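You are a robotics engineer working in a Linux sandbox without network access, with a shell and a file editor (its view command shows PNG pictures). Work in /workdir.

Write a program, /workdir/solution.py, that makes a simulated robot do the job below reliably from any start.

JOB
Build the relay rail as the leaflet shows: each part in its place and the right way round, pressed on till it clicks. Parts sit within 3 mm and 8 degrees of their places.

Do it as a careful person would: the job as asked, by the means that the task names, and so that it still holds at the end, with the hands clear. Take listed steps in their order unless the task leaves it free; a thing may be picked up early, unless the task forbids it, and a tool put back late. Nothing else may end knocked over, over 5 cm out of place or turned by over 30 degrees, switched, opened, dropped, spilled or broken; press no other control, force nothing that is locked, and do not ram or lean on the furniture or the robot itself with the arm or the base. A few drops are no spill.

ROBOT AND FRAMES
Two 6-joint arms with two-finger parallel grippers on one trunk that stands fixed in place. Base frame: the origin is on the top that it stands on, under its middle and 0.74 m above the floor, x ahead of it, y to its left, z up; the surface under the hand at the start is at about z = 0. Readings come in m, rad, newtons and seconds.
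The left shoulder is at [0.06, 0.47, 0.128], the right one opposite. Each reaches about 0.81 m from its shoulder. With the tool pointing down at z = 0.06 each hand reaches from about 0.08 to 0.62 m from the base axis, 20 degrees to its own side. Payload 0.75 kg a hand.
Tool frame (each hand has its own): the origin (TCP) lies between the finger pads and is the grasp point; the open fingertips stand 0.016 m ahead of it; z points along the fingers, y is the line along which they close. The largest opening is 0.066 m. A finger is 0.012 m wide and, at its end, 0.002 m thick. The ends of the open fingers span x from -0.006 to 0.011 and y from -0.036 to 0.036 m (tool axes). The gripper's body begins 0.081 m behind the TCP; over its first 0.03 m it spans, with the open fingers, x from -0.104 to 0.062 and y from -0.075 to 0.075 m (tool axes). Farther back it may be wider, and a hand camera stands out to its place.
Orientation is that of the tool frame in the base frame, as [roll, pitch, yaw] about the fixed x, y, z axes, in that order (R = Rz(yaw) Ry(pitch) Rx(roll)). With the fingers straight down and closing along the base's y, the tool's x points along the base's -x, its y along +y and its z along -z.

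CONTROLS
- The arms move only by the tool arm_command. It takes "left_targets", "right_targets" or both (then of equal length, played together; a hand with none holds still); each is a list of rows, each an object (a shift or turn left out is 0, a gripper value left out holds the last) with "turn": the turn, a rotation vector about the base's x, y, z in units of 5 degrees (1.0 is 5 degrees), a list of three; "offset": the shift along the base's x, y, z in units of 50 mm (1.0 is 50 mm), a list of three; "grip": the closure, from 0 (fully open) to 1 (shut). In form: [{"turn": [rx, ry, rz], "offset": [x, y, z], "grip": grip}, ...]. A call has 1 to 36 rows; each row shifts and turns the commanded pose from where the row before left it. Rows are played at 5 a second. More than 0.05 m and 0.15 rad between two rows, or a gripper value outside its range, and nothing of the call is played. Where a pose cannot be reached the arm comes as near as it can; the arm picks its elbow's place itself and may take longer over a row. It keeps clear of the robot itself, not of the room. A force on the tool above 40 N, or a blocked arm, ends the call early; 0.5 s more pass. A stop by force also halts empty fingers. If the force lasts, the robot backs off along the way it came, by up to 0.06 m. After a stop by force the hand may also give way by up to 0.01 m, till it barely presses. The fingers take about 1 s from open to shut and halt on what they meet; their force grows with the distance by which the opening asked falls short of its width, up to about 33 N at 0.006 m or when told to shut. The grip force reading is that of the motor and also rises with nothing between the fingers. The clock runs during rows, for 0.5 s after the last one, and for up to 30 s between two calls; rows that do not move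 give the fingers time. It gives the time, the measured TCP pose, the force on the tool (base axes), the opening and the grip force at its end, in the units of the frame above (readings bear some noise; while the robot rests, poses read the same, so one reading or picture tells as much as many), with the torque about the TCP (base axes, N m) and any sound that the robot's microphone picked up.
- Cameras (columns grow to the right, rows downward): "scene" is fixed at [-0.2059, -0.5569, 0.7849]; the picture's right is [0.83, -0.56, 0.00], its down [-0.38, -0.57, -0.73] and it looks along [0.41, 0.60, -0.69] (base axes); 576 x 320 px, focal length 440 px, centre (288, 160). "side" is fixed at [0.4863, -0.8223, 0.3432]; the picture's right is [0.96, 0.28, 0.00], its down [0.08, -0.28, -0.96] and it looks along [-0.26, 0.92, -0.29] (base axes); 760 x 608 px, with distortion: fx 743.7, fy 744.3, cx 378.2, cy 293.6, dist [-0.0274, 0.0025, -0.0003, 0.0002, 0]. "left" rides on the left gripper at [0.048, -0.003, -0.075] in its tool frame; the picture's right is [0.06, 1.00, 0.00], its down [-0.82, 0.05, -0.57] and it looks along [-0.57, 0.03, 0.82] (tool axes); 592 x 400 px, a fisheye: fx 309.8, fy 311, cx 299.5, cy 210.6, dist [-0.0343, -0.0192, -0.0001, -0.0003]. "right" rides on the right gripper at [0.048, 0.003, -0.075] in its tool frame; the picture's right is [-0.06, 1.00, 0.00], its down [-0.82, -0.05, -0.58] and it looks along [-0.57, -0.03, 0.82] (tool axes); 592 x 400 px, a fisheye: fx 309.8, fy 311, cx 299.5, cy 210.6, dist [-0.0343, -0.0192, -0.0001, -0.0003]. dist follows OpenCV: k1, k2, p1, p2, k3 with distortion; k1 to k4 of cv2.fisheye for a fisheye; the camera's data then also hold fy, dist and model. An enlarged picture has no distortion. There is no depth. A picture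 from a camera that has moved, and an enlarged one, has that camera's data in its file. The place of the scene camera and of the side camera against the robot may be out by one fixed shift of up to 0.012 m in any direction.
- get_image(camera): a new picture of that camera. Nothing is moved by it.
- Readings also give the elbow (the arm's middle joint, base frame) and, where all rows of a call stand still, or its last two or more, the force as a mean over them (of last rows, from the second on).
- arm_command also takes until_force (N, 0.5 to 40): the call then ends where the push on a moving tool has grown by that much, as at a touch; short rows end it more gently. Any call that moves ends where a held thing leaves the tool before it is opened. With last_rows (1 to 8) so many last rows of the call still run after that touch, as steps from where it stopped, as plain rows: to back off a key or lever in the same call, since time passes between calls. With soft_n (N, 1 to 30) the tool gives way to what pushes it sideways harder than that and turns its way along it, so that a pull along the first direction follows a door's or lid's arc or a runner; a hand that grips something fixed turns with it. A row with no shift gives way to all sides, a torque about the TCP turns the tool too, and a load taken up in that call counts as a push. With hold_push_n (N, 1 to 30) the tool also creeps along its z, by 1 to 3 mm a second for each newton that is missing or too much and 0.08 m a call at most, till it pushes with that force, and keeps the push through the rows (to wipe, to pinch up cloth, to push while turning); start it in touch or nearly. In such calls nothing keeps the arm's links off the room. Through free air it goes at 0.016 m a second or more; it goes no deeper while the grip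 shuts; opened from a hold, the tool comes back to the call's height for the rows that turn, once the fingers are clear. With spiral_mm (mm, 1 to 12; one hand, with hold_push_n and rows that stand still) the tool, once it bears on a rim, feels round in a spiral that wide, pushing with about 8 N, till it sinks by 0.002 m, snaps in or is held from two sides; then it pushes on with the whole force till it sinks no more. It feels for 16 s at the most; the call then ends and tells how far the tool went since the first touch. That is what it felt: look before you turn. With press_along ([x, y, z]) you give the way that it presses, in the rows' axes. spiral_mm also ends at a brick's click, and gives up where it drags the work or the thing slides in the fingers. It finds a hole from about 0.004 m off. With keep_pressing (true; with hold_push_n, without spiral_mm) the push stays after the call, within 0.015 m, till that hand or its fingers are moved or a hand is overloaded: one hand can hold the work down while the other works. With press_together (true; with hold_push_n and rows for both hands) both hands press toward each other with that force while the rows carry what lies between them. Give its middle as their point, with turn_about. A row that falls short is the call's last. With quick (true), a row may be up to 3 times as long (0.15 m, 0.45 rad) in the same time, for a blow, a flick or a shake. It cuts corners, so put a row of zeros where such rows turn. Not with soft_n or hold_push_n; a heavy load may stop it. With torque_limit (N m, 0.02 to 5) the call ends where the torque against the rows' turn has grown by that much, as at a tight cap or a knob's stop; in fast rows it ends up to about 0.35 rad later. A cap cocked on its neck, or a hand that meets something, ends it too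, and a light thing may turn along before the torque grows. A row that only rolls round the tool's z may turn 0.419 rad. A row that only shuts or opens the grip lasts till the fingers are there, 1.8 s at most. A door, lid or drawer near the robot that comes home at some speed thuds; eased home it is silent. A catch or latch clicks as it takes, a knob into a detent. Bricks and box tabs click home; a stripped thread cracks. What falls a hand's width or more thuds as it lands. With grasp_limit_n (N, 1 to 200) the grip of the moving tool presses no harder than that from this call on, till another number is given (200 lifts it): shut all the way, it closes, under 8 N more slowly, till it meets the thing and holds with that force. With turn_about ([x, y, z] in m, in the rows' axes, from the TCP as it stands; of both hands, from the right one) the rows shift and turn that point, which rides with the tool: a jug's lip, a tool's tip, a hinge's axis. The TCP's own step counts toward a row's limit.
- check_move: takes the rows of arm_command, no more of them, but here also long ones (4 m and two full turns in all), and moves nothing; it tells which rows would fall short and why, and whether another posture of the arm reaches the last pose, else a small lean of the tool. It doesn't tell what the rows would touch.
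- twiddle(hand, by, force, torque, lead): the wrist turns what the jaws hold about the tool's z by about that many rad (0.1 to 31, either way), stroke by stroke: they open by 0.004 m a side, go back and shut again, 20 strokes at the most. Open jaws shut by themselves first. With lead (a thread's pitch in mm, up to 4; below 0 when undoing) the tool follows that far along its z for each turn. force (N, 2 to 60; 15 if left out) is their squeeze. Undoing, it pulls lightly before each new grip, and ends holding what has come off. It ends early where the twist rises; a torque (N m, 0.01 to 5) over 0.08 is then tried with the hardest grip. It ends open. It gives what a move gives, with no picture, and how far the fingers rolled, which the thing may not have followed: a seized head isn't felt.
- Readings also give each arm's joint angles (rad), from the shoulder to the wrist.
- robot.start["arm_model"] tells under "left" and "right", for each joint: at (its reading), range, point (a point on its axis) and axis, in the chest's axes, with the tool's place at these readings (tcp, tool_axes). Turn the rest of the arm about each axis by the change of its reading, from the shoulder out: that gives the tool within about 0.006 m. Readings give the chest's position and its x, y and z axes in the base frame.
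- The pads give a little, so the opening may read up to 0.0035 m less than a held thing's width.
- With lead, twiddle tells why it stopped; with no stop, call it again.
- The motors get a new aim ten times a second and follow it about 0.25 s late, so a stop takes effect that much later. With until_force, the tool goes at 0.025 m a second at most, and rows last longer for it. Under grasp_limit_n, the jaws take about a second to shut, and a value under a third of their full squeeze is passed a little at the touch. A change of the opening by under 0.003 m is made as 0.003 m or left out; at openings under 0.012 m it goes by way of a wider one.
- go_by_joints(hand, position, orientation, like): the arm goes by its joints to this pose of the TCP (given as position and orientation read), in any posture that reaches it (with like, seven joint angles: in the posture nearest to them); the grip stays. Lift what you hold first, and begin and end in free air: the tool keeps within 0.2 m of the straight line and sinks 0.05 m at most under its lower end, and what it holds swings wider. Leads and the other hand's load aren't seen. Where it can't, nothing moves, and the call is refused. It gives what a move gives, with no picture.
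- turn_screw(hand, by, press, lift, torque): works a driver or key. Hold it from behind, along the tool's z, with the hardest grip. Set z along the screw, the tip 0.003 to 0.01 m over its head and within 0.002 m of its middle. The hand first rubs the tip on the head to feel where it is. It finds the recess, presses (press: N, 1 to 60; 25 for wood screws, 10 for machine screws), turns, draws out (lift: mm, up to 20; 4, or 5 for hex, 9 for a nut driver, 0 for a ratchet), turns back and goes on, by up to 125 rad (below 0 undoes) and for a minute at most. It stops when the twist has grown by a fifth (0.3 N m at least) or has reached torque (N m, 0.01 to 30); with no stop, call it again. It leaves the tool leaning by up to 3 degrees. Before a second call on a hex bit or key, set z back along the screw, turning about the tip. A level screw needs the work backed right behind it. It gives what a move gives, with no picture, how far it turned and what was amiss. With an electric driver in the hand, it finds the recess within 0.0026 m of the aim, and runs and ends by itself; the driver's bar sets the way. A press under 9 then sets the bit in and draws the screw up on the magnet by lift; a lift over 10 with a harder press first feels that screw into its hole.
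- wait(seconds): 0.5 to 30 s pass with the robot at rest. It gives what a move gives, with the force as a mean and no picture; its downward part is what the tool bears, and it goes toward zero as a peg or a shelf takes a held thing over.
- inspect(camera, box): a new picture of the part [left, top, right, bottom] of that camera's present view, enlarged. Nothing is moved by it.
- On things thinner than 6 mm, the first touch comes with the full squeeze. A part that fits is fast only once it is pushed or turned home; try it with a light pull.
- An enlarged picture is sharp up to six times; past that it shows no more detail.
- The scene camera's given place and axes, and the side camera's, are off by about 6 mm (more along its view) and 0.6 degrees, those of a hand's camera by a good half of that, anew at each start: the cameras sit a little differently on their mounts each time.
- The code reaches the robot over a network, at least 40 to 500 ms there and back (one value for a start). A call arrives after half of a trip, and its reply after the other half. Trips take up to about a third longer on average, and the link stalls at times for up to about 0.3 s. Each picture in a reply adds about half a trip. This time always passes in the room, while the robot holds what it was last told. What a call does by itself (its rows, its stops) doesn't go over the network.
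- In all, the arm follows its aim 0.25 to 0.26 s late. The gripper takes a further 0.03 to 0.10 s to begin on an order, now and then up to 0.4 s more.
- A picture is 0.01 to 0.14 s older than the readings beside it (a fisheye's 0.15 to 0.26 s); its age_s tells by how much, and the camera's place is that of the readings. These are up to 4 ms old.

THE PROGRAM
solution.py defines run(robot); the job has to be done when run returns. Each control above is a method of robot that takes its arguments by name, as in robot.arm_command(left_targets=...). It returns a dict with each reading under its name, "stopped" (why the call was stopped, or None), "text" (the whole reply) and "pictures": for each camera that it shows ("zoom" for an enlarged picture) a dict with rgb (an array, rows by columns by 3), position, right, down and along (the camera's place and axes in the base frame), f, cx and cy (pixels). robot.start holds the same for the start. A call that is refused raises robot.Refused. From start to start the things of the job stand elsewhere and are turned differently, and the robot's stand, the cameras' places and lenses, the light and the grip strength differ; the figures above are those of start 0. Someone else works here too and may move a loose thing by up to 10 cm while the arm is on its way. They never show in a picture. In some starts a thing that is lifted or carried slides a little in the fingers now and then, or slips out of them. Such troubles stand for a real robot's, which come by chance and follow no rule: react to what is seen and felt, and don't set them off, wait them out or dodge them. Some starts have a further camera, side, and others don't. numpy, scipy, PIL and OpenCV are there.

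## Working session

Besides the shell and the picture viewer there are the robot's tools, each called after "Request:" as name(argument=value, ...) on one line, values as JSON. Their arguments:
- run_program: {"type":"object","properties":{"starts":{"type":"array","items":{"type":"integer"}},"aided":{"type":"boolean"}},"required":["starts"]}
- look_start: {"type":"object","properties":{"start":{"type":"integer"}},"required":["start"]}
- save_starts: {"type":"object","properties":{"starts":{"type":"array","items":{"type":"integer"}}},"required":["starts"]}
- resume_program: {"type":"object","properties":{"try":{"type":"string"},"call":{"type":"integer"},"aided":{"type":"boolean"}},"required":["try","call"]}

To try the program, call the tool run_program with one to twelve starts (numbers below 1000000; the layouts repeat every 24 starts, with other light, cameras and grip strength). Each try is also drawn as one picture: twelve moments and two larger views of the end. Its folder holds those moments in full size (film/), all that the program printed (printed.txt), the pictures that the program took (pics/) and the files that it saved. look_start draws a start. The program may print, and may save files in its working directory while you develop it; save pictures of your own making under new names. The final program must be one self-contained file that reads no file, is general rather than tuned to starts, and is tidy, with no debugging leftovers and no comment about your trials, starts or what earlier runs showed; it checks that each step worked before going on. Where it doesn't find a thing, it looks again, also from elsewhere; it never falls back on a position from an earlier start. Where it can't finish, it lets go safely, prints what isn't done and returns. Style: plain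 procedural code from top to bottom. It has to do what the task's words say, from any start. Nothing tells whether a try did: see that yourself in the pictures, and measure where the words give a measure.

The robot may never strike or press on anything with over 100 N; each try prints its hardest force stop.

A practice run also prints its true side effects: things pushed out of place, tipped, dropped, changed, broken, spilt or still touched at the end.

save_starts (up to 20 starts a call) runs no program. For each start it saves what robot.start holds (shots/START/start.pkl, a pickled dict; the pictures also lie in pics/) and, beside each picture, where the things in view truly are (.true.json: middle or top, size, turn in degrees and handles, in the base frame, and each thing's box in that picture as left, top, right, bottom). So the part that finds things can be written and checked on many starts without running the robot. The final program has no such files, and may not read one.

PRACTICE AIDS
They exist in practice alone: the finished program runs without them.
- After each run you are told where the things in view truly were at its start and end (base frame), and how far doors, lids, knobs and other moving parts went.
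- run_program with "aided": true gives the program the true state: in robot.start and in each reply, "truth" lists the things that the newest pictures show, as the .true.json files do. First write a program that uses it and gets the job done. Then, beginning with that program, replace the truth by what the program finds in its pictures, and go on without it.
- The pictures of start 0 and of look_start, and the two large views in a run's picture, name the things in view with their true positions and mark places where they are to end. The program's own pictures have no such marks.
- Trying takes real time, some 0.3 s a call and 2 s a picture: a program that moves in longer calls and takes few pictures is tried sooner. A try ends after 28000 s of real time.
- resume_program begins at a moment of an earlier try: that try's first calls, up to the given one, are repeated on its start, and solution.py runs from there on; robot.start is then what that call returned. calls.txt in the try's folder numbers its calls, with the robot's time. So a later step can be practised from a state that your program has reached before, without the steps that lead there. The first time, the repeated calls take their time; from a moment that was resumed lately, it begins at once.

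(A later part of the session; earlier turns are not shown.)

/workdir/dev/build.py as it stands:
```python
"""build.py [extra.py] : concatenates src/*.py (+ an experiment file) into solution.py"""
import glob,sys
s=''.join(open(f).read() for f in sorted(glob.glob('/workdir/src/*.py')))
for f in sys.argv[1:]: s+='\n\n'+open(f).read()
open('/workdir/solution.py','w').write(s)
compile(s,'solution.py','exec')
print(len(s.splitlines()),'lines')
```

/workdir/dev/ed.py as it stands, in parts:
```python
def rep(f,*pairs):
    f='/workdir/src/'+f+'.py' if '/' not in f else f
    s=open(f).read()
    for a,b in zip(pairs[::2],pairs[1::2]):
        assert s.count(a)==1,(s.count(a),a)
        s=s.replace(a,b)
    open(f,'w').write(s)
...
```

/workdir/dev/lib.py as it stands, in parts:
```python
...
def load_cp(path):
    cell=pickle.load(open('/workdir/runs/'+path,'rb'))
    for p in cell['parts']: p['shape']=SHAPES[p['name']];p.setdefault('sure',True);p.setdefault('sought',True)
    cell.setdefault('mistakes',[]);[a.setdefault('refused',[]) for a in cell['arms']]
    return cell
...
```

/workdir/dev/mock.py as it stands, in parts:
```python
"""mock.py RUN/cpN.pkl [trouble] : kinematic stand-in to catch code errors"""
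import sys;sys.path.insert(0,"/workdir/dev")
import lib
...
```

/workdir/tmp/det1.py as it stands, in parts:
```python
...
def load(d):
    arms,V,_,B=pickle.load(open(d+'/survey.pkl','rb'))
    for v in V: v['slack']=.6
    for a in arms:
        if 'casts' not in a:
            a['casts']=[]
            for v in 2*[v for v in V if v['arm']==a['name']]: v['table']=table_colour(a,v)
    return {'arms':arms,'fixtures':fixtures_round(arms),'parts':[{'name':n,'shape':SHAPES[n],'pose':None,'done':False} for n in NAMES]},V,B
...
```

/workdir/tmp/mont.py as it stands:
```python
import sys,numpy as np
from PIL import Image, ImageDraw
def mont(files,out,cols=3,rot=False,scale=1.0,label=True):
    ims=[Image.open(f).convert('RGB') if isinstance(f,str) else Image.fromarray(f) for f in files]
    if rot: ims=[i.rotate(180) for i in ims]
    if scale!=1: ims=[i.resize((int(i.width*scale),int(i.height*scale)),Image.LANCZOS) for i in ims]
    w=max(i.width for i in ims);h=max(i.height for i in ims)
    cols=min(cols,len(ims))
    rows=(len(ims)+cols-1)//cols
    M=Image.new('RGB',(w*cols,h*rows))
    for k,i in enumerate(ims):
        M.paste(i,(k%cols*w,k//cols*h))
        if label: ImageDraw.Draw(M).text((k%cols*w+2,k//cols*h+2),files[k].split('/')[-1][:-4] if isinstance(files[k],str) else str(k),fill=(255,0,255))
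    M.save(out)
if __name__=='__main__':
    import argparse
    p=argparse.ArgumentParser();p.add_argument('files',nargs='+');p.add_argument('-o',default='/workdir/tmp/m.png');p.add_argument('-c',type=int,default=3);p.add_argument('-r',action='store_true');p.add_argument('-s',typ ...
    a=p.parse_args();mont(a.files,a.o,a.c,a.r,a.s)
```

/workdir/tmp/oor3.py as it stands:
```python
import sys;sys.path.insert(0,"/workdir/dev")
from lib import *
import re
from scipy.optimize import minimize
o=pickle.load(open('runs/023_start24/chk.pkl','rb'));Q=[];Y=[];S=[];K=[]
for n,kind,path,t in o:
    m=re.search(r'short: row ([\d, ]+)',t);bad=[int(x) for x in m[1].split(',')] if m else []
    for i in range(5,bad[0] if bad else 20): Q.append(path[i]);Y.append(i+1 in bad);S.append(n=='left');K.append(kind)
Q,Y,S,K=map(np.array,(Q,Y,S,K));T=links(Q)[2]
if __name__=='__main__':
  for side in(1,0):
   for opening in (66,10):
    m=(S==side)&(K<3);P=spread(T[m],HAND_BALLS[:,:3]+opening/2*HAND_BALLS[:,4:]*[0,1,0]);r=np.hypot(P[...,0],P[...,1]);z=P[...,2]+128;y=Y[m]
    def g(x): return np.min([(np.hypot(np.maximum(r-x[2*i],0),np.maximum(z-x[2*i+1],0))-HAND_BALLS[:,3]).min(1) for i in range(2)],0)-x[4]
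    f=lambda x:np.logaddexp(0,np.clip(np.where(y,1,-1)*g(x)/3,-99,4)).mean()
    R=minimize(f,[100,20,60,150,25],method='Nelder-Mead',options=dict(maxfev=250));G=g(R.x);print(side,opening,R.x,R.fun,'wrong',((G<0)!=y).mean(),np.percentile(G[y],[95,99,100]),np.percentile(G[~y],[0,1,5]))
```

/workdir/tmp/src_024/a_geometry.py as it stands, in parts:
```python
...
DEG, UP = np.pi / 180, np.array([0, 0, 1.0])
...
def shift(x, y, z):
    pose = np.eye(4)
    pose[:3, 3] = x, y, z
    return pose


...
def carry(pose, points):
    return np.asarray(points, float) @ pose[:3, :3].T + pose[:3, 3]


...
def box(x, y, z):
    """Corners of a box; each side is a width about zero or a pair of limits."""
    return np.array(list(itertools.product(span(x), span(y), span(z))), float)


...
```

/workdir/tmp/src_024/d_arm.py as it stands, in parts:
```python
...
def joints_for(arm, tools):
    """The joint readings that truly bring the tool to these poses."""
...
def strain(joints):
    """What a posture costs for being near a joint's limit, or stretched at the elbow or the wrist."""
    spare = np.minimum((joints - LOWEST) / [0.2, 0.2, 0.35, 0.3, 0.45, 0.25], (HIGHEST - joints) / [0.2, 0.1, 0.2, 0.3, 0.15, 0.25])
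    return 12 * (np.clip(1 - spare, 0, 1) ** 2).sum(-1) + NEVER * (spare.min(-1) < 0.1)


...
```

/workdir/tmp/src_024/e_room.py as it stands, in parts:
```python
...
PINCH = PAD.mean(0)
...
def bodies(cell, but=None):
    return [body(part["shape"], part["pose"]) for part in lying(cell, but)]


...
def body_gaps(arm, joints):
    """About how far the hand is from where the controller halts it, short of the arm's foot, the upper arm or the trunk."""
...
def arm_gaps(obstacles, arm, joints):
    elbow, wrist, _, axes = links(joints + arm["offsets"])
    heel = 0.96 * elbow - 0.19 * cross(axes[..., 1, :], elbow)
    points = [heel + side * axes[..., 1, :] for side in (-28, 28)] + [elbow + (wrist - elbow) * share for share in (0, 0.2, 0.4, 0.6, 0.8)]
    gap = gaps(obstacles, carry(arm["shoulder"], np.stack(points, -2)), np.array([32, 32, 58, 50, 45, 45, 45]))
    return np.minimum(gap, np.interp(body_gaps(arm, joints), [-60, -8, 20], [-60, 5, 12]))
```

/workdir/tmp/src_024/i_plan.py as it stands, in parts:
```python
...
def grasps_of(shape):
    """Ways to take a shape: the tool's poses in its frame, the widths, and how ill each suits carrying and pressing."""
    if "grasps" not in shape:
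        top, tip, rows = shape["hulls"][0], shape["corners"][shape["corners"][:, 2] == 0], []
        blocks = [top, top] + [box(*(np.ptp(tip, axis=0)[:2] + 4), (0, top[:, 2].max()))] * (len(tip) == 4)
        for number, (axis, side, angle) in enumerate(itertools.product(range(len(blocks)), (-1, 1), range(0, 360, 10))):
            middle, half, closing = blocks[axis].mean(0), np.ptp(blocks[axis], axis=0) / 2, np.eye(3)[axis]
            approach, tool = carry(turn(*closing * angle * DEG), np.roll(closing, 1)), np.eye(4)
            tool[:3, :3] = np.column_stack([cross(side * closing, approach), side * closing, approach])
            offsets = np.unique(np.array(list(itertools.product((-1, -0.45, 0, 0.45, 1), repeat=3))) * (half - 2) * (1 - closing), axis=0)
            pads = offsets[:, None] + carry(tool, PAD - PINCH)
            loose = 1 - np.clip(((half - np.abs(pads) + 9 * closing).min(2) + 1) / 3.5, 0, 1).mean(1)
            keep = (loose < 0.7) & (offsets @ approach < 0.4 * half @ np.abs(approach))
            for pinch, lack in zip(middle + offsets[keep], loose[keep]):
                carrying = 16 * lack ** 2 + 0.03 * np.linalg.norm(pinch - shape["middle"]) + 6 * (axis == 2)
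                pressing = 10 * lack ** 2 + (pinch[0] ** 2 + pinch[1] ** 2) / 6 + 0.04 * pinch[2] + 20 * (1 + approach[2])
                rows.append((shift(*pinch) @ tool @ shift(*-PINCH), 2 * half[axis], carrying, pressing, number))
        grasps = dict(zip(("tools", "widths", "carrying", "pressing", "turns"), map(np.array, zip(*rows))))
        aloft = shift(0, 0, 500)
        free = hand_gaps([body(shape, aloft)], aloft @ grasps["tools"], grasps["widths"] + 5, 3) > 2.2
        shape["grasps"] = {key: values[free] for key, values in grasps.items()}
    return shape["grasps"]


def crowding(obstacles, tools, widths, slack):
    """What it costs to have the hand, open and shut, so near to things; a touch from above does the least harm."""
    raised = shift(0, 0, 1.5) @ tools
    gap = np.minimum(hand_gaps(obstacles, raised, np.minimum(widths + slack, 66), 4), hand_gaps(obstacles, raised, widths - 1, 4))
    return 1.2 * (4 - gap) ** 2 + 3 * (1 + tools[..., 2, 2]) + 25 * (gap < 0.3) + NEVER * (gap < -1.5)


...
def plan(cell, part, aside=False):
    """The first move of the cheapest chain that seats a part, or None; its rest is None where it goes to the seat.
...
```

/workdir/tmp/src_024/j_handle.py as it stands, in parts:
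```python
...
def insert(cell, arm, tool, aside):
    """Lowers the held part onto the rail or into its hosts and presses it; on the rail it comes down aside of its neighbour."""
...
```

View /workdir/runs/024_start67/film.png

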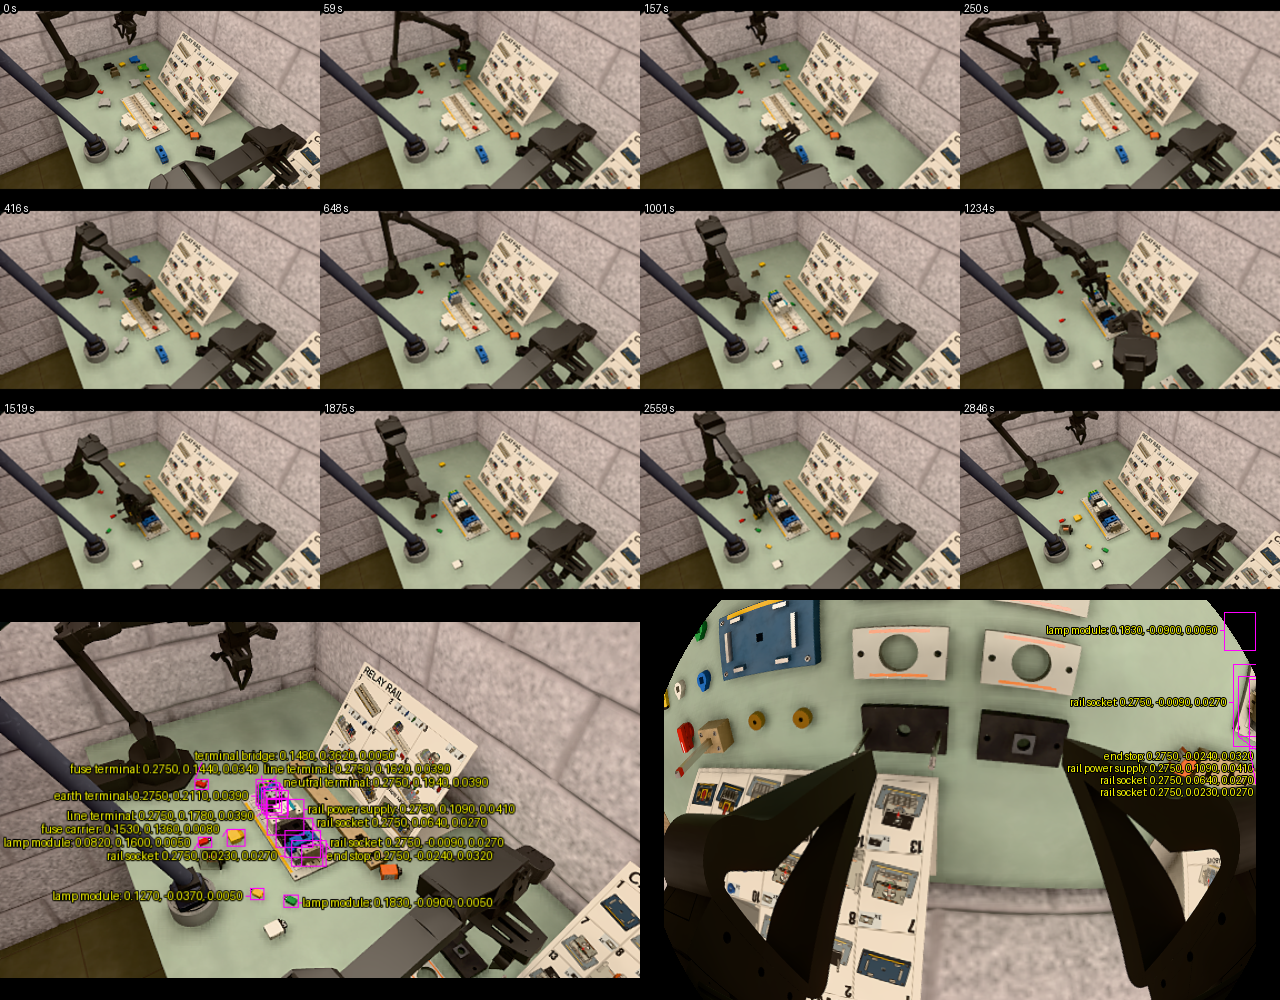

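```bash
cd /workdir && cat dev/lib.py | head -60; ls runs/024_start67/cp7*; cat tmp/oor7.py | head -40; python - <<'E'
import pickle
s=pickle.load(open('shots/19/start.pkl','rb'))
print(s['arm_model']['left']['range'])
E
```

```text
import glob,sys,pickle,time,os,json
sys.path.insert(0,'/workdir/tmp')
os.environ.setdefault('OPENBLAS_NUM_THREADS','1')
for _f in sorted(glob.glob('/workdir/src/*.py')): exec(compile(open(_f).read(),_f,'exec'))
from mont import mont
from scipy.spatial.transform import Rotation as Rot
np.set_printoptions(precision=2,suppress=True,linewidth=170)
def draw(view,items,s=1,screens=None,gamma=.7,r=20):
    im=(255*(view['rgb']/255)**gamma).astype(np.uint8)
    im=cv2.resize(im,None,fx=s,fy=s,interpolation=cv2.INTER_CUBIC)
    for k,it in enumerate(items):
        col=it[2] if len(it)>2 else (255,0,255)
        for p in outline(it[0],it[1],view,screens)['pixels']:
            cv2.circle(im,tuple(np.round(((p+.5)*s-.5)*16).astype(int).tolist()),r,col,-1,cv2.LINE_AA,4)
    return im
def records(path):
    f=open(path+'/rec.pkl','rb');yield pickle.load(f)
    while True:
        try: n,k,r=pickle.load(f)
        except Exception: return
        for p in r['pictures'].values(): p['rgb']=cv2.imdecode(p['rgb'],1)
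        yield n,k,r
def fish(pose,pic,P):
    L=carry(inverse(pose),P);r=np.hypot(L[...,0],L[...,1])+1e-9;th=np.arctan2(r,L[...,2]);k=pic['dist'];td=np.where(th<1.4,th*(1+k[0]*th**2+k[1]*th**4+k[2]*th**6+k[3]*th**8),9)
    return np.stack([L[...,0]/r*td*pic['f']+pic['cx']-.5,L[...,1]/r*td*pic['fy']+pic['cy']-.5],-1).astype(np.float32)
class Fake:
    def __init__(s,r): s.r=r
    def inspect(s,**k): return s.r
def load_cp(path):
    cell=pickle.load(open('/workdir/runs/'+path,'rb'))
    for p in cell['parts']: p['shape']=SHAPES[p['name']];p.setdefault('sure',True);p.setdefault('sought',True)
    cell.setdefault('mistakes',[]);[a.setdefault('refused',[]) for a in cell['arms']]
    return cell
def views_from(d,cell,n=0,only=None):
    """call number -> view, rebuilt from a run's record with the cell's calibration"""
    R=records('/workdir/runs/'+d);next(R);arms={a['name']:dict(a) for a in cell['arms']};out={}
    for name,k,r in R:
        n+=1
        if only is not None and n>max(only): break
        if name!='inspect':
            for a in arms.values():
                if a['name']+'_position' in r: take_readings(a,r)
        elif k['camera'] in arms and (only is None or n in only): out[n]=snap({'robot':Fake(r),'clicks':0},arms[k['camera']],np.zeros(3),50)
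    return out
def log(*a): pass
def save_view(*a): pass
def dd(a,b,S=None):
    m=np.eye(4) if S is None else shift(*S['middle'])
    return (difference(a@m,b@m)*[1,1,1,57.3,57.3,57.3]).round(1)
def first_cp(d): return min(int(f.split('cp')[-1][:-4]) for f in glob.glob('/workdir/runs/%s/cp*.pkl'%d))
def survey_of(d):
    """the cell with no part found yet, and the survey's views"""
    k=first_cp(d);cell=load_cp('%s/cp%d.pkl'%(d,k));f='/workdir/runs/%s/sv.pkl'%d
    if not os.path.exists(f):
        a=max(int(l.split()[0][1:]) for l in open('/workdir/runs/%s/log.txt'%d) if ' calibrated ' in l)
        pickle.dump(list(views_from(d,cell,0,range(a+1,k+1)).values())[:len(SURVEY)],open(f,'wb'))
    for p in cell['parts']: p['was']=p['pose'];p['pose']=None
    return cell,pickle.load(open(f,'rb'))
runs/024_start67/cp722.pkl
runs/024_start67/cp753.pkl
runs/024_start67/cp785.pkl
import sys;sys.path.insert(0,"/workdir/tmp")
from oor3 import *
c=load_cp('021_start24/cp110.pkl');off=np.where(S[:,None],c['arms'][0]['offsets'],c['arms'][1]['offsets']);print(off[[0,-1]]/DEG)
def fit(g,x0,y):
    for s in(6,3):
        f=lambda x:(np.logaddexp(0,np.clip(np.where(y,1,-1)*g(x)/s,-99,8))*np.where(y,3,1)).mean()+1e-6*((x-X0)**2).sum()
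        X0=np.array(x0,float) if s==6 else X0
        R=minimize(f,x0,method='BFGS',options=dict(maxiter=150,gtol=1e-6));x0=R.x
    G=g(R.x);print(R.x.round(),'%.3f'%R.fun,'wrong',((G<0)!=y).sum(),np.percentile(G[y],[90,95,99,100]),np.percentile(G[~y],[0,1,5]));return G
def seg(P,p,q):
    u=q-p;s=np.clip(dot(P-p,u)/dot(u,u),0,1);return np.linalg.norm(P-p-s[...,None]*u,axis=-1)
for k in(0,1):
    m=K<3;y=Y[m];e,w,Tm,_=links(Q[m]+k*off[m]);at=lambda *p:spread(Tm,np.array([p],float))[:,0];N=lambda v:np.linalg.norm(v,axis=-1)
    g=lambda x:np.min([N(at(0,0,x[0])-x[1]*UP)-x[2],N(at(-90,0,-120)-x[3]*UP)-x[4],seg(at(0,0,x[5]),0*e,e)-x[6],seg(at(0,0,x[7]),x[8]*UP,x[9]*UP)-x[10],
      np.minimum(*[N(at(0,s*x[11],x[12])-x[13]*UP) for s in(-1,1)])-x[14]],0)
    G=fit(g,[-68,-100,168,-80,130,-30,90,-10,-120,0,100,40,-60,-80,130],y)
    print(np.c_[Q[m],S[m],G][y&(G>12)].round(1)[:8])
[[-3.05433, 3.05433], [-1.81514, 1.22173], [0.0, 0.0], [0.03491, 3.10669], [-3.05433, 3.05433], [-1.8326, 2.19911], [-3.05433, 3.05433]]
```

```bash
cd /workdir && cat > tmp/b19.py <<'E'
import sys;sys.path.insert(0,'dev')
from lib import *
c=load_cp('024_start67/cp753.pkl');p=c['parts'][11];a=c['arms'][0]
print(p['pose'],a['shoulder'],a['offsets']/DEG)
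G=grasps_of(p['shape']);T=p['pose']@G['tools'];k=np.flatnonzero(T[:,2,2]<-.1);T=T[k]
lo=joints_for(a,T);hi=joints_for(a,shift(0,0,35)@T);ob=c['fixtures']+bodies(c,p)
bg=body_gaps(a,lo);bh=body_gaps(a,hi);cr=crowding(ob,T,G['widths'][k],7)
R=np.c_[lo,bg,bh,strain(lo),strain(hi),arm_gaps(c['fixtures'],a,lo),cr,G['widths'][k],G['carrying'][k]]
R=R[cr<1e4];R=np.minimum(R,999)
print(len(R));print(R[np.argsort(-R[:,6])][:5])
for lim in (2.17,2.12,2.06):
    S=R[R[:,4]<lim];print(lim);print(S[np.argsort(-S[:,6])][:4])
E
python tmp/b19.py
```

```text
[[   0.79    0.      0.61 -271.46]
 [   0.61   -0.01   -0.79 -114.96]
 [   0.      1.     -0.01    3.12]
 [   0.      0.      0.      1.  ]] [[   0.     -1.      0.   -368.82]
 [   1.      0.      0.   -216.43]
 [   0.      0.      1.    127.59]
 [   0.      0.      0.      1.  ]] [-0.57  0.07 -0.13  1.73 -0.2  -5.74]
70
[[ -0.03   0.11   2.61  -0.58   1.22   2.96 -17.41  -6.36 999.     6.74  -6.76  12.7   30.     6.79]
 [ -0.03   0.11   2.61  -0.58   1.21   2.96 -17.69  -6.91 999.     6.99  -7.11  50.25  30.     5.65]
 [ -0.1   -0.02   2.65  -0.55   1.11  -0.29 -18.63  -6.56   0.     0.    -8.29  10.45  30.     6.79]
 [ -0.04   0.1    2.62  -0.59   1.21   2.96 -18.69  -7.56 999.     6.47  -8.36  12.97  30.     3.69]
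 [ -0.1   -0.02   2.65  -0.55   1.1   -0.28 -18.95  -7.14   0.01   0.    -8.69  47.14  30.     4.88]]
2.17
[[ -0.03   0.11   2.61  -0.58   1.22   2.96 -17.41  -6.36 999.     6.74  -6.76  12.7   30.     6.79]
 [ -0.03   0.11   2.61  -0.58   1.21   2.96 -17.69  -6.91 999.     6.99  -7.11  50.25  30.     5.65]
 [ -0.1   -0.02   2.65  -0.55   1.11  -0.29 -18.63  -6.56   0.     0.    -8.29  10.45  30.     6.79]
 [ -0.04   0.1    2.62  -0.59   1.21   2.96 -18.69  -7.56 999.     6.47  -8.36  12.97  30.     3.69]]
2.12
[[ -0.03   0.11   2.61  -0.58   1.22   2.96 -17.41  -6.36 999.     6.74  -6.76  12.7   30.     6.79]
 [ -0.03   0.11   2.61  -0.58   1.21   2.96 -17.69  -6.91 999.     6.99  -7.11  50.25  30.     5.65]
 [ -0.1   -0.02   2.65  -0.55   1.11  -0.29 -18.63  -6.56   0.     0.    -8.29  10.45  30.     6.79]
 [ -0.04   0.1    2.62  -0.59   1.21   2.96 -18.69  -7.56 999.     6.47  -8.36  12.97  30.     3.69]]
2.06
[[ -0.03   0.11   2.61  -0.58   1.22   2.96 -17.41  -6.36 999.     6.74  -6.76  12.7   30.     6.79]
 [ -0.03   0.11   2.61  -0.58   1.21   2.96 -17.69  -6.91 999.     6.99  -7.11  50.25  30.     5.65]
 [ -0.1   -0.02   2.65  -0.55   1.11  -0.29 -18.63  -6.56   0.     0.    -8.29  10.45  30.     6.79]
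 [ -0.04   0.1    2.62  -0.59   1.21   2.96 -18.69  -7.56 999.     6.47  -8.36  12.97  30.     3.69]]
```

```bash
cd /workdir && cat src/b_shapes.py
```

```text
# ---------------------------------------------------------------- shapes

# Each colour is a range of redness, of blueness and of brightness, measured against the table top.
COLOURS = {"any": (-9, 9, -9, 9, -9, 9), "line": (-9, 9, -9, 9, -9, 9), "blur": (-9, 9, -9, 9, -9, 9),
           "plate": (0.05, 0.21, -0.14, 0.1, -1.0, 0.6), "rail": (0.0, 0.33, -0.25, 0.1, -0.9, 0.7),
           "wood": (0.25, 0.46, -0.38, -0.08, -1.0, 0.3), "hole": (-0.6, 0.55, -0.3, 1.0, -2.0, -0.7),
           "black": (-0.08, 0.55, -0.1, 0.62, -2.0, -0.7), "grey": (0.07, 0.19, 0.0, 0.16, -1.25, 0.3),
           "white": (0.07, 0.24, -0.14, 0.1, -0.8, 0.8), "beige": (0.18, 0.44, -0.42, -0.02, -1.3, 0.0),
           "red": (1.2, 2.65, -0.55, 0.12, -1.4, -0.3), "orange": (0.85, 1.4, -1.9, -0.4, -1.15, 0.0),
           "yellow": (0.25, 0.58, -2.4, -0.5, -1.05, 0.25), "green": (-1.4, -0.5, -1.55, -0.55, -1.4, -0.15),
           "jade": (-2.2, -0.62, -0.74, -0.3, -1.4, -0.15), "blue": (-1.85, -0.4, 0.55, 1.0, -1.35, 0.0),
           "teal": (-2.0, -0.7, 0.2, 0.45, -1.2, -0.1), "navy": (-0.6, 0.1, 0.3, 0.85, -1.8, -0.6),
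           "copper": (0.5, 1.0, -1.0, 0.0, -1.1, 0.45)}
COLOUR = {name: number for number, name in enumerate(COLOURS)}


def solid(colour, corners, bevel=0.0):
    return {"colour": COLOUR[colour], "corners": corners, "planes": planes_of(corners), "bevel": bevel}


def plug(colour, x, y, z, chamfer=(1.6, 2.0)):
    """A block whose lower end is chamfered all round."""
    (x0, x1), (y0, y1), (cut, rise) = span(x), span(y), chamfer
    tip = box((x0 + cut, x1 - cut), (y0 + cut, y1 - cut), (z[0], z[0]))[::2]
    return solid(colour, np.vstack([box(x, y, (z[0] + rise, z[1])), tip]))


def mark(colour, ground, x, y, z, side=None):
    """A flat rectangle on a face; the face's coordinate is given as a list of one number."""
    sides = [x, y, z]
    axis = next(k for k in range(3) if isinstance(sides[k], list))
    level = sides[axis][0]
    sides[axis] = (level, level)
    corners = np.unique(box(*sides), axis=0)[[0, 1, 3, 2]]
    normal = np.eye(3)[axis] * (side or np.sign(level))
    return {"colour": COLOUR[colour], "ground": COLOUR[ground], "corners": corners, "normal": normal}


def along(a, b, spacing, trim=0.0):
    length = np.linalg.norm(b - a)
    count = max(1, round((length - 2 * trim) / spacing))
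    return a + unit(b - a) * (trim + (np.arange(count)[:, None] + 0.5) / count * (length - 2 * trim))


def paint(marks, points, normal, colour):
    """The colours that points of a face have under the marks."""
    colours = np.full(len(points), colour)
    for item in marks:
        if item["normal"] @ normal > 0.9 and item["colour"] != COLOUR["line"]:
            slack = 0.3 * np.abs(item["normal"])
            within = (points > item["corners"].min(0) - slack) & (points < item["corners"].max(0) + slack)
            colours[within.all(1)] = item["colour"]
    return colours


def make_shape(solids, marks=(), spacing=2.0, clear=(), sign=None, plug_length=0):
    """Samples the edges and faces of a union of convex solids, of which the first is the one to take it by.

    Clear solids fill space but hide nothing. The sign is a dark patch on top that tells the back from the front.
    """
    planes = stack_planes([item["planes"] for item in solids])
    edges, faces = [], []

    def filled(points):
        return outside_by(planes, points).min(1) < 0

    def add_edge(points, tangent, wings, normals, colours, bevel):
        if len(points):
            sides = [paint(marks, points + 0.3 * wings[k], normals[k], colours[k]) if colours[k] != COLOUR["line"]
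                     else np.full(len(points), colours[k]) for k in (0, 1)]
            shared = np.tile(np.r_[tangent, np.ravel(wings), np.ravel(normals), bevel], (len(points), 1))
            edges.append(np.column_stack([points, shared, *sides]))

    for item in list(solids) + list(clear):
        corners, colour = item["corners"], item["colour"]
        touching = np.abs(item["planes"][:, :3] @ corners.T + item["planes"][:, 3:]) < 0.02
        for i, j in itertools.combinations(range(len(touching)), 2):
            ends = corners[touching[i] & touching[j]]
            if len(ends) != 2:
                continue
            n1, n2 = item["planes"][i, :3], item["planes"][j, :3]
            w1, w2 = unit(n1 * (n1 @ n2) - n2), unit(n2 * (n1 @ n2) - n1)
            points, tangent = along(ends[0], ends[1], spacing, 0.4), unit(ends[1] - ends[0])
            over1, over2 = filled(points + 0.15 * (n1 + w1)), filled(points + 0.15 * (n2 + w2))
            beyond = filled(points + 0.15 * (n1 + n2))
            add_edge(points[~(over1 | over2 | beyond)], tangent, (w1, w2), (n1, n2), (colour, colour), item["bevel"])
            for covered, free, wing, normal in ((over1, over2, w2, n2), (over2, over1, w1, n1)):
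                for corner in (True, False):
                    chosen = points[covered & ~free & (beyond == corner)]
                    if len(chosen):
                        other = solids[outside_by(planes, chosen[:1] - 0.15 * (wing + normal)).argmin()]["colour"]
                        if corner:
                            add_edge(chosen, tangent, (wing, normal), (normal, wing), (colour, other), 0)
                        elif other > colour:
                            add_edge(chosen, tangent, (wing, -wing), (normal, normal), (colour, other), 0)
        for plane, on_plane in zip(item["planes"], touching):
            normal, ring = plane[:3], corners[on_plane]
            first = unit(cross(normal, np.eye(3)[np.abs(normal).argmin()]))
            axes = np.array([first, cross(normal, first)])
            flat = ring @ axes.T
            grid = [along(flat.min(0)[[k]], flat.max(0)[[k]], 2 * spacing)[:, 0] for k in (0, 1)]
            points = np.array(list(itertools.product(*grid))) @ axes - plane[3] * normal
            points = points[(outside_by(item["planes"][None], points)[:, 0] < 0.02) & ~filled(points + 0.15 * normal)]
            faces.append(np.column_stack([points, np.tile(normal, (len(points), 1)), paint(marks, points, normal, colour)]))
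    for item in (item for item in marks if item["colour"] != COLOUR["blur"]):
        normal, middle = item["normal"], item["corners"].mean(0)
        for a, b in zip(item["corners"], np.roll(item["corners"], 1, 0)):
            points, inward = along(a, b, spacing, 0.4), unit(middle - (a + b) / 2)
            points = points[filled(points - 0.3 * inward - 0.3 * normal) & ~filled(points + 0.3 * normal)]
            add_edge(points, unit(b - a), (inward, -inward), (normal, normal), (item["colour"], item["ground"]), 0)
    edges, faces = np.vstack(edges), np.vstack(faces)
    everything = list(clear) + list(solids)
    corners = np.vstack([item["corners"] for item in everything])
    return {"sign": sign, "plug": plug_length, "crispness": 0.8 if clear else 1.0, "edge": edges[:, :3], "tangent": edges[:, 3:6], "wings": edges[:, 6:12].reshape(-1, 2, 3),
            "normals": edges[:, 12:18].reshape(-1, 2, 3), "bevel": edges[:, 18], "sides": edges[:, 19:].astype(int),
            "face": faces[:, :3], "facing": faces[:, 3:6], "tint": faces[:, 6].astype(int),
            "opaque": planes, "solids": stack_planes([item["planes"] for item in everything]),
            "hulls": [item["corners"] for item in everything], "corners": corners,
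            "middle": (corners.min(0) + corners.max(0)) / 2, "size": np.ptp(corners, axis=0), "spacing": spacing}


def placed(solids, pose):
    return solids @ inverse(pose)


PLATE_TOP, RAIL_TOP = 8.0, 15.5
FIELDS = [(-124.2, 10), (-110.8, 16), (-94.4, 16), (-78.0, 16), (-61.6, 16), (-44.2, 18), (-9.2, 36), (35.8, 38),
          (76.8, 28), (108.8, 20), (124.2, 10)]


def plate_shape():
    solids = [solid("plate", box(302.4, 120, (0, PLATE_TOP)), 0.5), solid("rail", box(278.4, 25, (PLATE_TOP, 9)))]
    for wall, flange in (((12.5, 13.5), (13.5, 17.5)), ((-13.5, -12.5), (-17.5, -13.5))):
        solids.append(solid("rail", box(278.4, wall, (PLATE_TOP, RAIL_TOP))))
        solids.append(solid("rail", box(278.4, flange, (RAIL_TOP - 1, RAIL_TOP))))
    marks = [mark("yellow", "plate", 260, (-59, -52), [PLATE_TOP + 0.1])]
    marks += [mark("any", "rail", (x - 7.5, x + 7.5), 5, [9.1]) for x in range(-125, 126, 25)]
    marks += [mark("line", "line", (x - width / 2, x + width / 2), 90, [PLATE_TOP + 0.1]) for x, width in FIELDS]
    return make_shape(solids, marks, 7.0)


PLATE = plate_shape()
HOLDER = make_shape([solid("wood", box(420, (108, 156), (0, 16)))], spacing=10)


def about(middle, size):
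    return middle - size / 2, middle + size / 2


def both_sides(colour, ground, width, y, z):
    return [mark(colour, ground, [side * width / 2], y, z) for side in (-1, 1)]


def rail_solids(colour, width, length, shoulder, top_length, height):
    foot = np.array([(x, y, z) for x in span(width) for y, z in ((18, 5), (18, 2.5), (19.5, 0), (length / 2, 0), (length / 2, 5))])
    pieces = box(width, top_length, (shoulder, height)), box(width, length, (5, shoulder)), foot, foot * [1, -1, 1]
    return [solid(colour, corners, 0.3) for corners in pieces]


def terminal_shape(colour):
    marks = [mark("hole", colour, 5, 5, [56])]
    marks += [mark("blur", colour, 9, about(y, 9), [56]) for y in (-14, 14)]
    marks += [mark("blur", colour, 10, [y], (13, 27)) for y in (-30, 30)]
    if colour == "green":
        marks += [item for y in (-6.6, 6.6) for item in both_sides("yellow", colour, 16, about(y, 3.8), (34.2, 56))]
        marks += [mark("yellow", colour, 16, about(y, 3.8), [56]) for y in (-6.6, 6.6)]
    return make_shape(rail_solids(colour, 16, 60, 34, 46, 56), marks)


def end_stop_shape():
    marks = [mark("blur", "beige", 6, about(y, 6), [42]) for y in (-12, 12)]
    marks += [mark("blur", "beige", 5, [y], (27, 39)) for y in (-20, 20)]
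    return make_shape(rail_solids("beige", 10, 52, 20.2, 40, 42), marks)


def fuse_terminal_shape():
    marks = [mark("blur", "black", 10, [y], (10, 21)) for y in (-33, 33)]
    return make_shape(rail_solids("black", 18, 66, 26, 44, 46), marks)


def supply_shape():
    marks = both_sides("teal", "white", 36, (12.5, 22.5), (55, 60))
    marks += [mark("teal", "white", 36, (12.5, 22.5), [60]), mark("teal", "white", 36, [22.5], (55, 60))]
    return make_shape(rail_solids("white", 36, 84, 38, 45, 60), marks, 2.5, sign=(28, (14.5, 20.5), 60))


def socket_shape(colour, width, slot):
    holes = [(slot, about(7, 14)), (4, about(18.5, 4)), (10, about(-19.7, 6))]
    marks = [mark("hole", colour, x, y, [32]) for x, y in holes]
    return make_shape(rail_solids(colour, width, 80, 20, 53, 32), marks, sign=(slot - 3, (2, 12), 32))


def bridge_shape():
    pins = [plug("copper", about(x, 4.7), 4.7, (0, 12), (1, 1.5)) for x in (-8.2, 8.2)]
    return make_shape([solid("red", box(30, 9, (12, 28)), 0.5)] + pins, spacing=1.2, plug_length=12)


def carrier_shape():
    return make_shape([solid("yellow", box(16, 34, (10.2, 36)), 0.9), plug("yellow", 10, 26, (0, 10.2))], spacing=1.4, plug_length=10)


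def lamp_shape(colour):
    marks = [mark("blur", "black", 5, [y], (2.5, 8)) for y in (-2.5, 2.5)]
    return make_shape([solid(colour, box(15, 10, (8.3, 30)), 0.6), plug("black", 9, 5, (0, 8.3), (1.3, 1.8))], marks, 1.0, plug_length=8)


def relay_shape(colour, width, length, height, slot):
    cover = solid(colour, box(width, length, (12.2, height)), 0.8)
    solids = [solid("black", box(width, length, (8, 12.2)), 0.5), plug("black", slot - 1, 13.6, (0, 8)),
              plug("black", 3, about(11.5, 3), (3, 8), (0.7, 1)), solid("navy", box(width - 4, about(length / 2 - 5, 6), (height, height + 0.7)))]
    marks = both_sides("blur", "black", slot - 1, 11, (2.5, 8))
    sign = (width - 7, about(length / 2 - 5, 3), height + 1)
    if colour != "any":
        marks.append(mark("blur", colour, width - 4, [-length / 2], (16, height - 5)))
        return make_shape([cover] + solids, marks, 1.5, sign=sign, plug_length=8)
    solids += [solid("copper", drum(7.6, 18.5, 39) - [0, 4, 0]), solid("white", box(width - 4, about(-length / 2, 0.6), (19, 53)))]
    marks.append(mark("blur", "copper", 20, about(-4, 20), [39]))
    return make_shape(solids, marks, 1.5, [cover], sign, 8)


def drum(radius, low, high):
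    angles = (np.arange(8) + 0.5) * np.pi / 4
    return np.array([(1.08 * radius * np.cos(angle), 1.08 * radius * np.sin(angle), z) for angle in angles for z in (low, high)])


SHAPES = {"end stop": end_stop_shape(), "earth terminal": terminal_shape("green"), "neutral terminal": terminal_shape("blue"),
          "line terminal": terminal_shape("grey"), "fuse terminal": fuse_terminal_shape(), "power supply": supply_shape(),
          "black socket": socket_shape("black", 38, 15), "blue socket": socket_shape("blue", 28, 13),
          "grey socket": socket_shape("grey", 20, 9), "bridge": bridge_shape(), "fuse carrier": carrier_shape(),
          "red lamp": lamp_shape("red"), "green lamp": lamp_shape("jade"), "yellow lamp": lamp_shape("yellow"),
          "clear relay": relay_shape("any", 34, 34, 58, 15), "orange relay": relay_shape("orange", 22, 28, 48, 13),
          "white relay": relay_shape("white", 15, 30, 44, 9)}
```

```bash
cd /workdir && cat dev/ed.py && cat > tmp/e2.py <<'E'
import sys;sys.path.insert(0,'/workdir/dev')
from ed import *
rep('i_plan','''        top, tip, rows = shape["hulls"][0], shape["corners"][shape["corners"][:, 2] == 0], []
        blocks = [top, top] + [box(*(np.ptp(tip, axis=0)[:2] + 4), (0, top[:, 2].max()))] * (len(tip) == 4)
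        for number, (axis, side, angle) in enumerate(itertools.product(range(len(blocks)), (-1, 1), range(0, 360, 10))):
            middle, half, closing = blocks[axis].mean(0), np.ptp(blocks[axis], axis=0) / 2, np.eye(3)[axis]
''','''        top, rows = shape["hulls"][0], []
        tips = [hull[hull[:, 2] == 0] for hull in shape["hulls"] if shape["plug"] and hull[:, 2].min() == 0]
        blocks = [(0, top), (1, top)]
        blocks += [(2, tip.mean(0) + box(max(np.ptp(tip[:, 0]), 6) + 4, np.ptp(tip[:, 1]) + 4, (0, top[:, 2].max()))) for tip in tips]
        for number, ((axis, corners), side, angle) in enumerate(itertools.product(blocks, (-1, 1), range(0, 360, 10))):
            middle, half, closing = corners.mean(0), np.ptp(corners, axis=0) / 2, np.eye(3)[axis]
''')
E
python tmp/e2.py && cat >> tmp/b19.py <<'E'
m=plan(c,p);print(m and {k:v for k,v in m.items() if k!='arm'})
E
python tmp/b19.py | tail -14
```

```text
def rep(f,*pairs):
    f='/workdir/src/'+f+'.py' if '/' not in f else f
    s=open(f).read()
    for a,b in zip(pairs[::2],pairs[1::2]):
        assert s.count(a)==1,(s.count(a),a)
        s=s.replace(a,b)
    open(f,'w').write(s)
def fn(f,name,new):
    """replaces a whole top-level function (new='' deletes it)"""
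    import re
    f='/workdir/src/'+f+'.py';s=open(f).read()
    m=re.search(r'^def %s\(.*?(?=\n\n\n|\Z)'%name,s,re.S|re.M);assert m,name
    t=s[:m.start()]+new.strip('\n')+s[m.end():] if new else s[:m.start()].rstrip('\n')+s[m.end():]
    open(f,'w').write(t.rstrip('\n')+'\n')
[[ -0.89   0.3    2.26  -0.01   1.45   3.24  32.81  40.93 999.   999.    12.    54.52  28.    14.16]
 [ -0.89   0.3    2.27  -0.01   1.45   3.24  31.17  39.36 999.   999.    12.    54.59  28.    12.75]
 [ -0.89   0.3    2.27  -0.01   1.44   3.24  29.84  38.07 999.   999.    12.    54.65  28.    12.09]
 [ -0.89   0.3    2.28  -0.01   1.44   3.24  28.5   36.79 999.   999.    12.    54.7   28.    12.43]]
2.12
[[ -0.89   0.3    2.26  -0.01   1.45   3.24  32.81  40.93 999.   999.    12.    54.52  28.    14.16]
 [ -0.89   0.3    2.27  -0.01   1.45   3.24  31.17  39.36 999.   999.    12.    54.59  28.    12.75]
 [ -0.89   0.3    2.27  -0.01   1.44   3.24  29.84  38.07 999.   999.    12.    54.65  28.    12.09]
 [ -0.89   0.3    2.28  -0.01   1.44   3.24  28.5   36.79 999.   999.    12.    54.7   28.    12.43]]
2.06
[[ -0.89   0.3    2.26  -0.01   1.45   3.24  32.81  40.93 999.   999.    12.    54.52  28.    14.16]
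 [ -0.89   0.3    2.27  -0.01   1.45   3.24  31.17  39.36 999.   999.    12.    54.59  28.    12.75]
 [ -0.89   0.3    2.27  -0.01   1.44   3.24  29.84  38.07 999.   999.    12.    54.65  28.    12.09]
 [ -0.89   0.3    2.28  -0.01   1.44   3.24  28.5   36.79 999.   999.    12.    54.7   28.    12.43]]Traceback (most recent call last):
  File "/workdir/tmp/b19.py", line 13, in <module>
    m=plan(c,p);print(m and {k:v for k,v in m.items() if k!='arm'})
  File "/workdir/src/i_plan.py", line 113, in plan
    takes += 3 * max(0, part["tries"] - 2) * cell["dice"].random((2, 60))[:, grasps["turns"] // 4].ravel()
                                             ~~~~~~~~~~~~~~~~~~~~~~~~~~~~^^^^^^^^^^^^^^^^^^^^^^^^^
IndexError: index 60 is out of bounds for axis 1 with size 60
```

```bash
cd /workdir && python - <<'E'
import sys;sys.path.insert(0,'/workdir/dev')
from ed import *
rep('i_plan','cell["dice"].random((2, 60))[:, grasps["turns"] // 4]','cell["dice"].random((2, 72))[:, grasps["turns"] // 4]')
E
cat >> tmp/b19.py <<'E'
q=joints_for(a,p['pose']@m['grasp']);print(q,body_gaps(a,q),carry(m['grasp'],PINCH))
E
python tmp/b19.py | tail -8
```

```text
{'grasp': array([[-0.98,  0.  , -0.17, 16.88],
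       [ 0.17,  0.  , -0.98, 13.38],
       [ 0.  , -1.  ,  0.  , 14.  ],
       [ 0.  ,  0.  ,  0.  ,  1.  ]]), 'width': np.float64(28.0), 'slack': 14, 'rest': array([[   1. ,    0. ,    0. ,  -26. ],
       [   0. ,    0. ,   -1. , -110. ],
       [   0. ,    1. ,    0. ,    4.5],
       [   0. ,    0. ,    0. ,    1. ]]), 'cost': np.float64(58.19022118165395)}
[-0.88 -0.24  2.64 -0.01  0.92  0.11] -1.4721047445255238 [11.2   1.35 14.  ]
```

```bash
cd /workdir && python dev/build.py dev/rec.py && cp -r src tmp/src_025
```

```text
2092 lines
```

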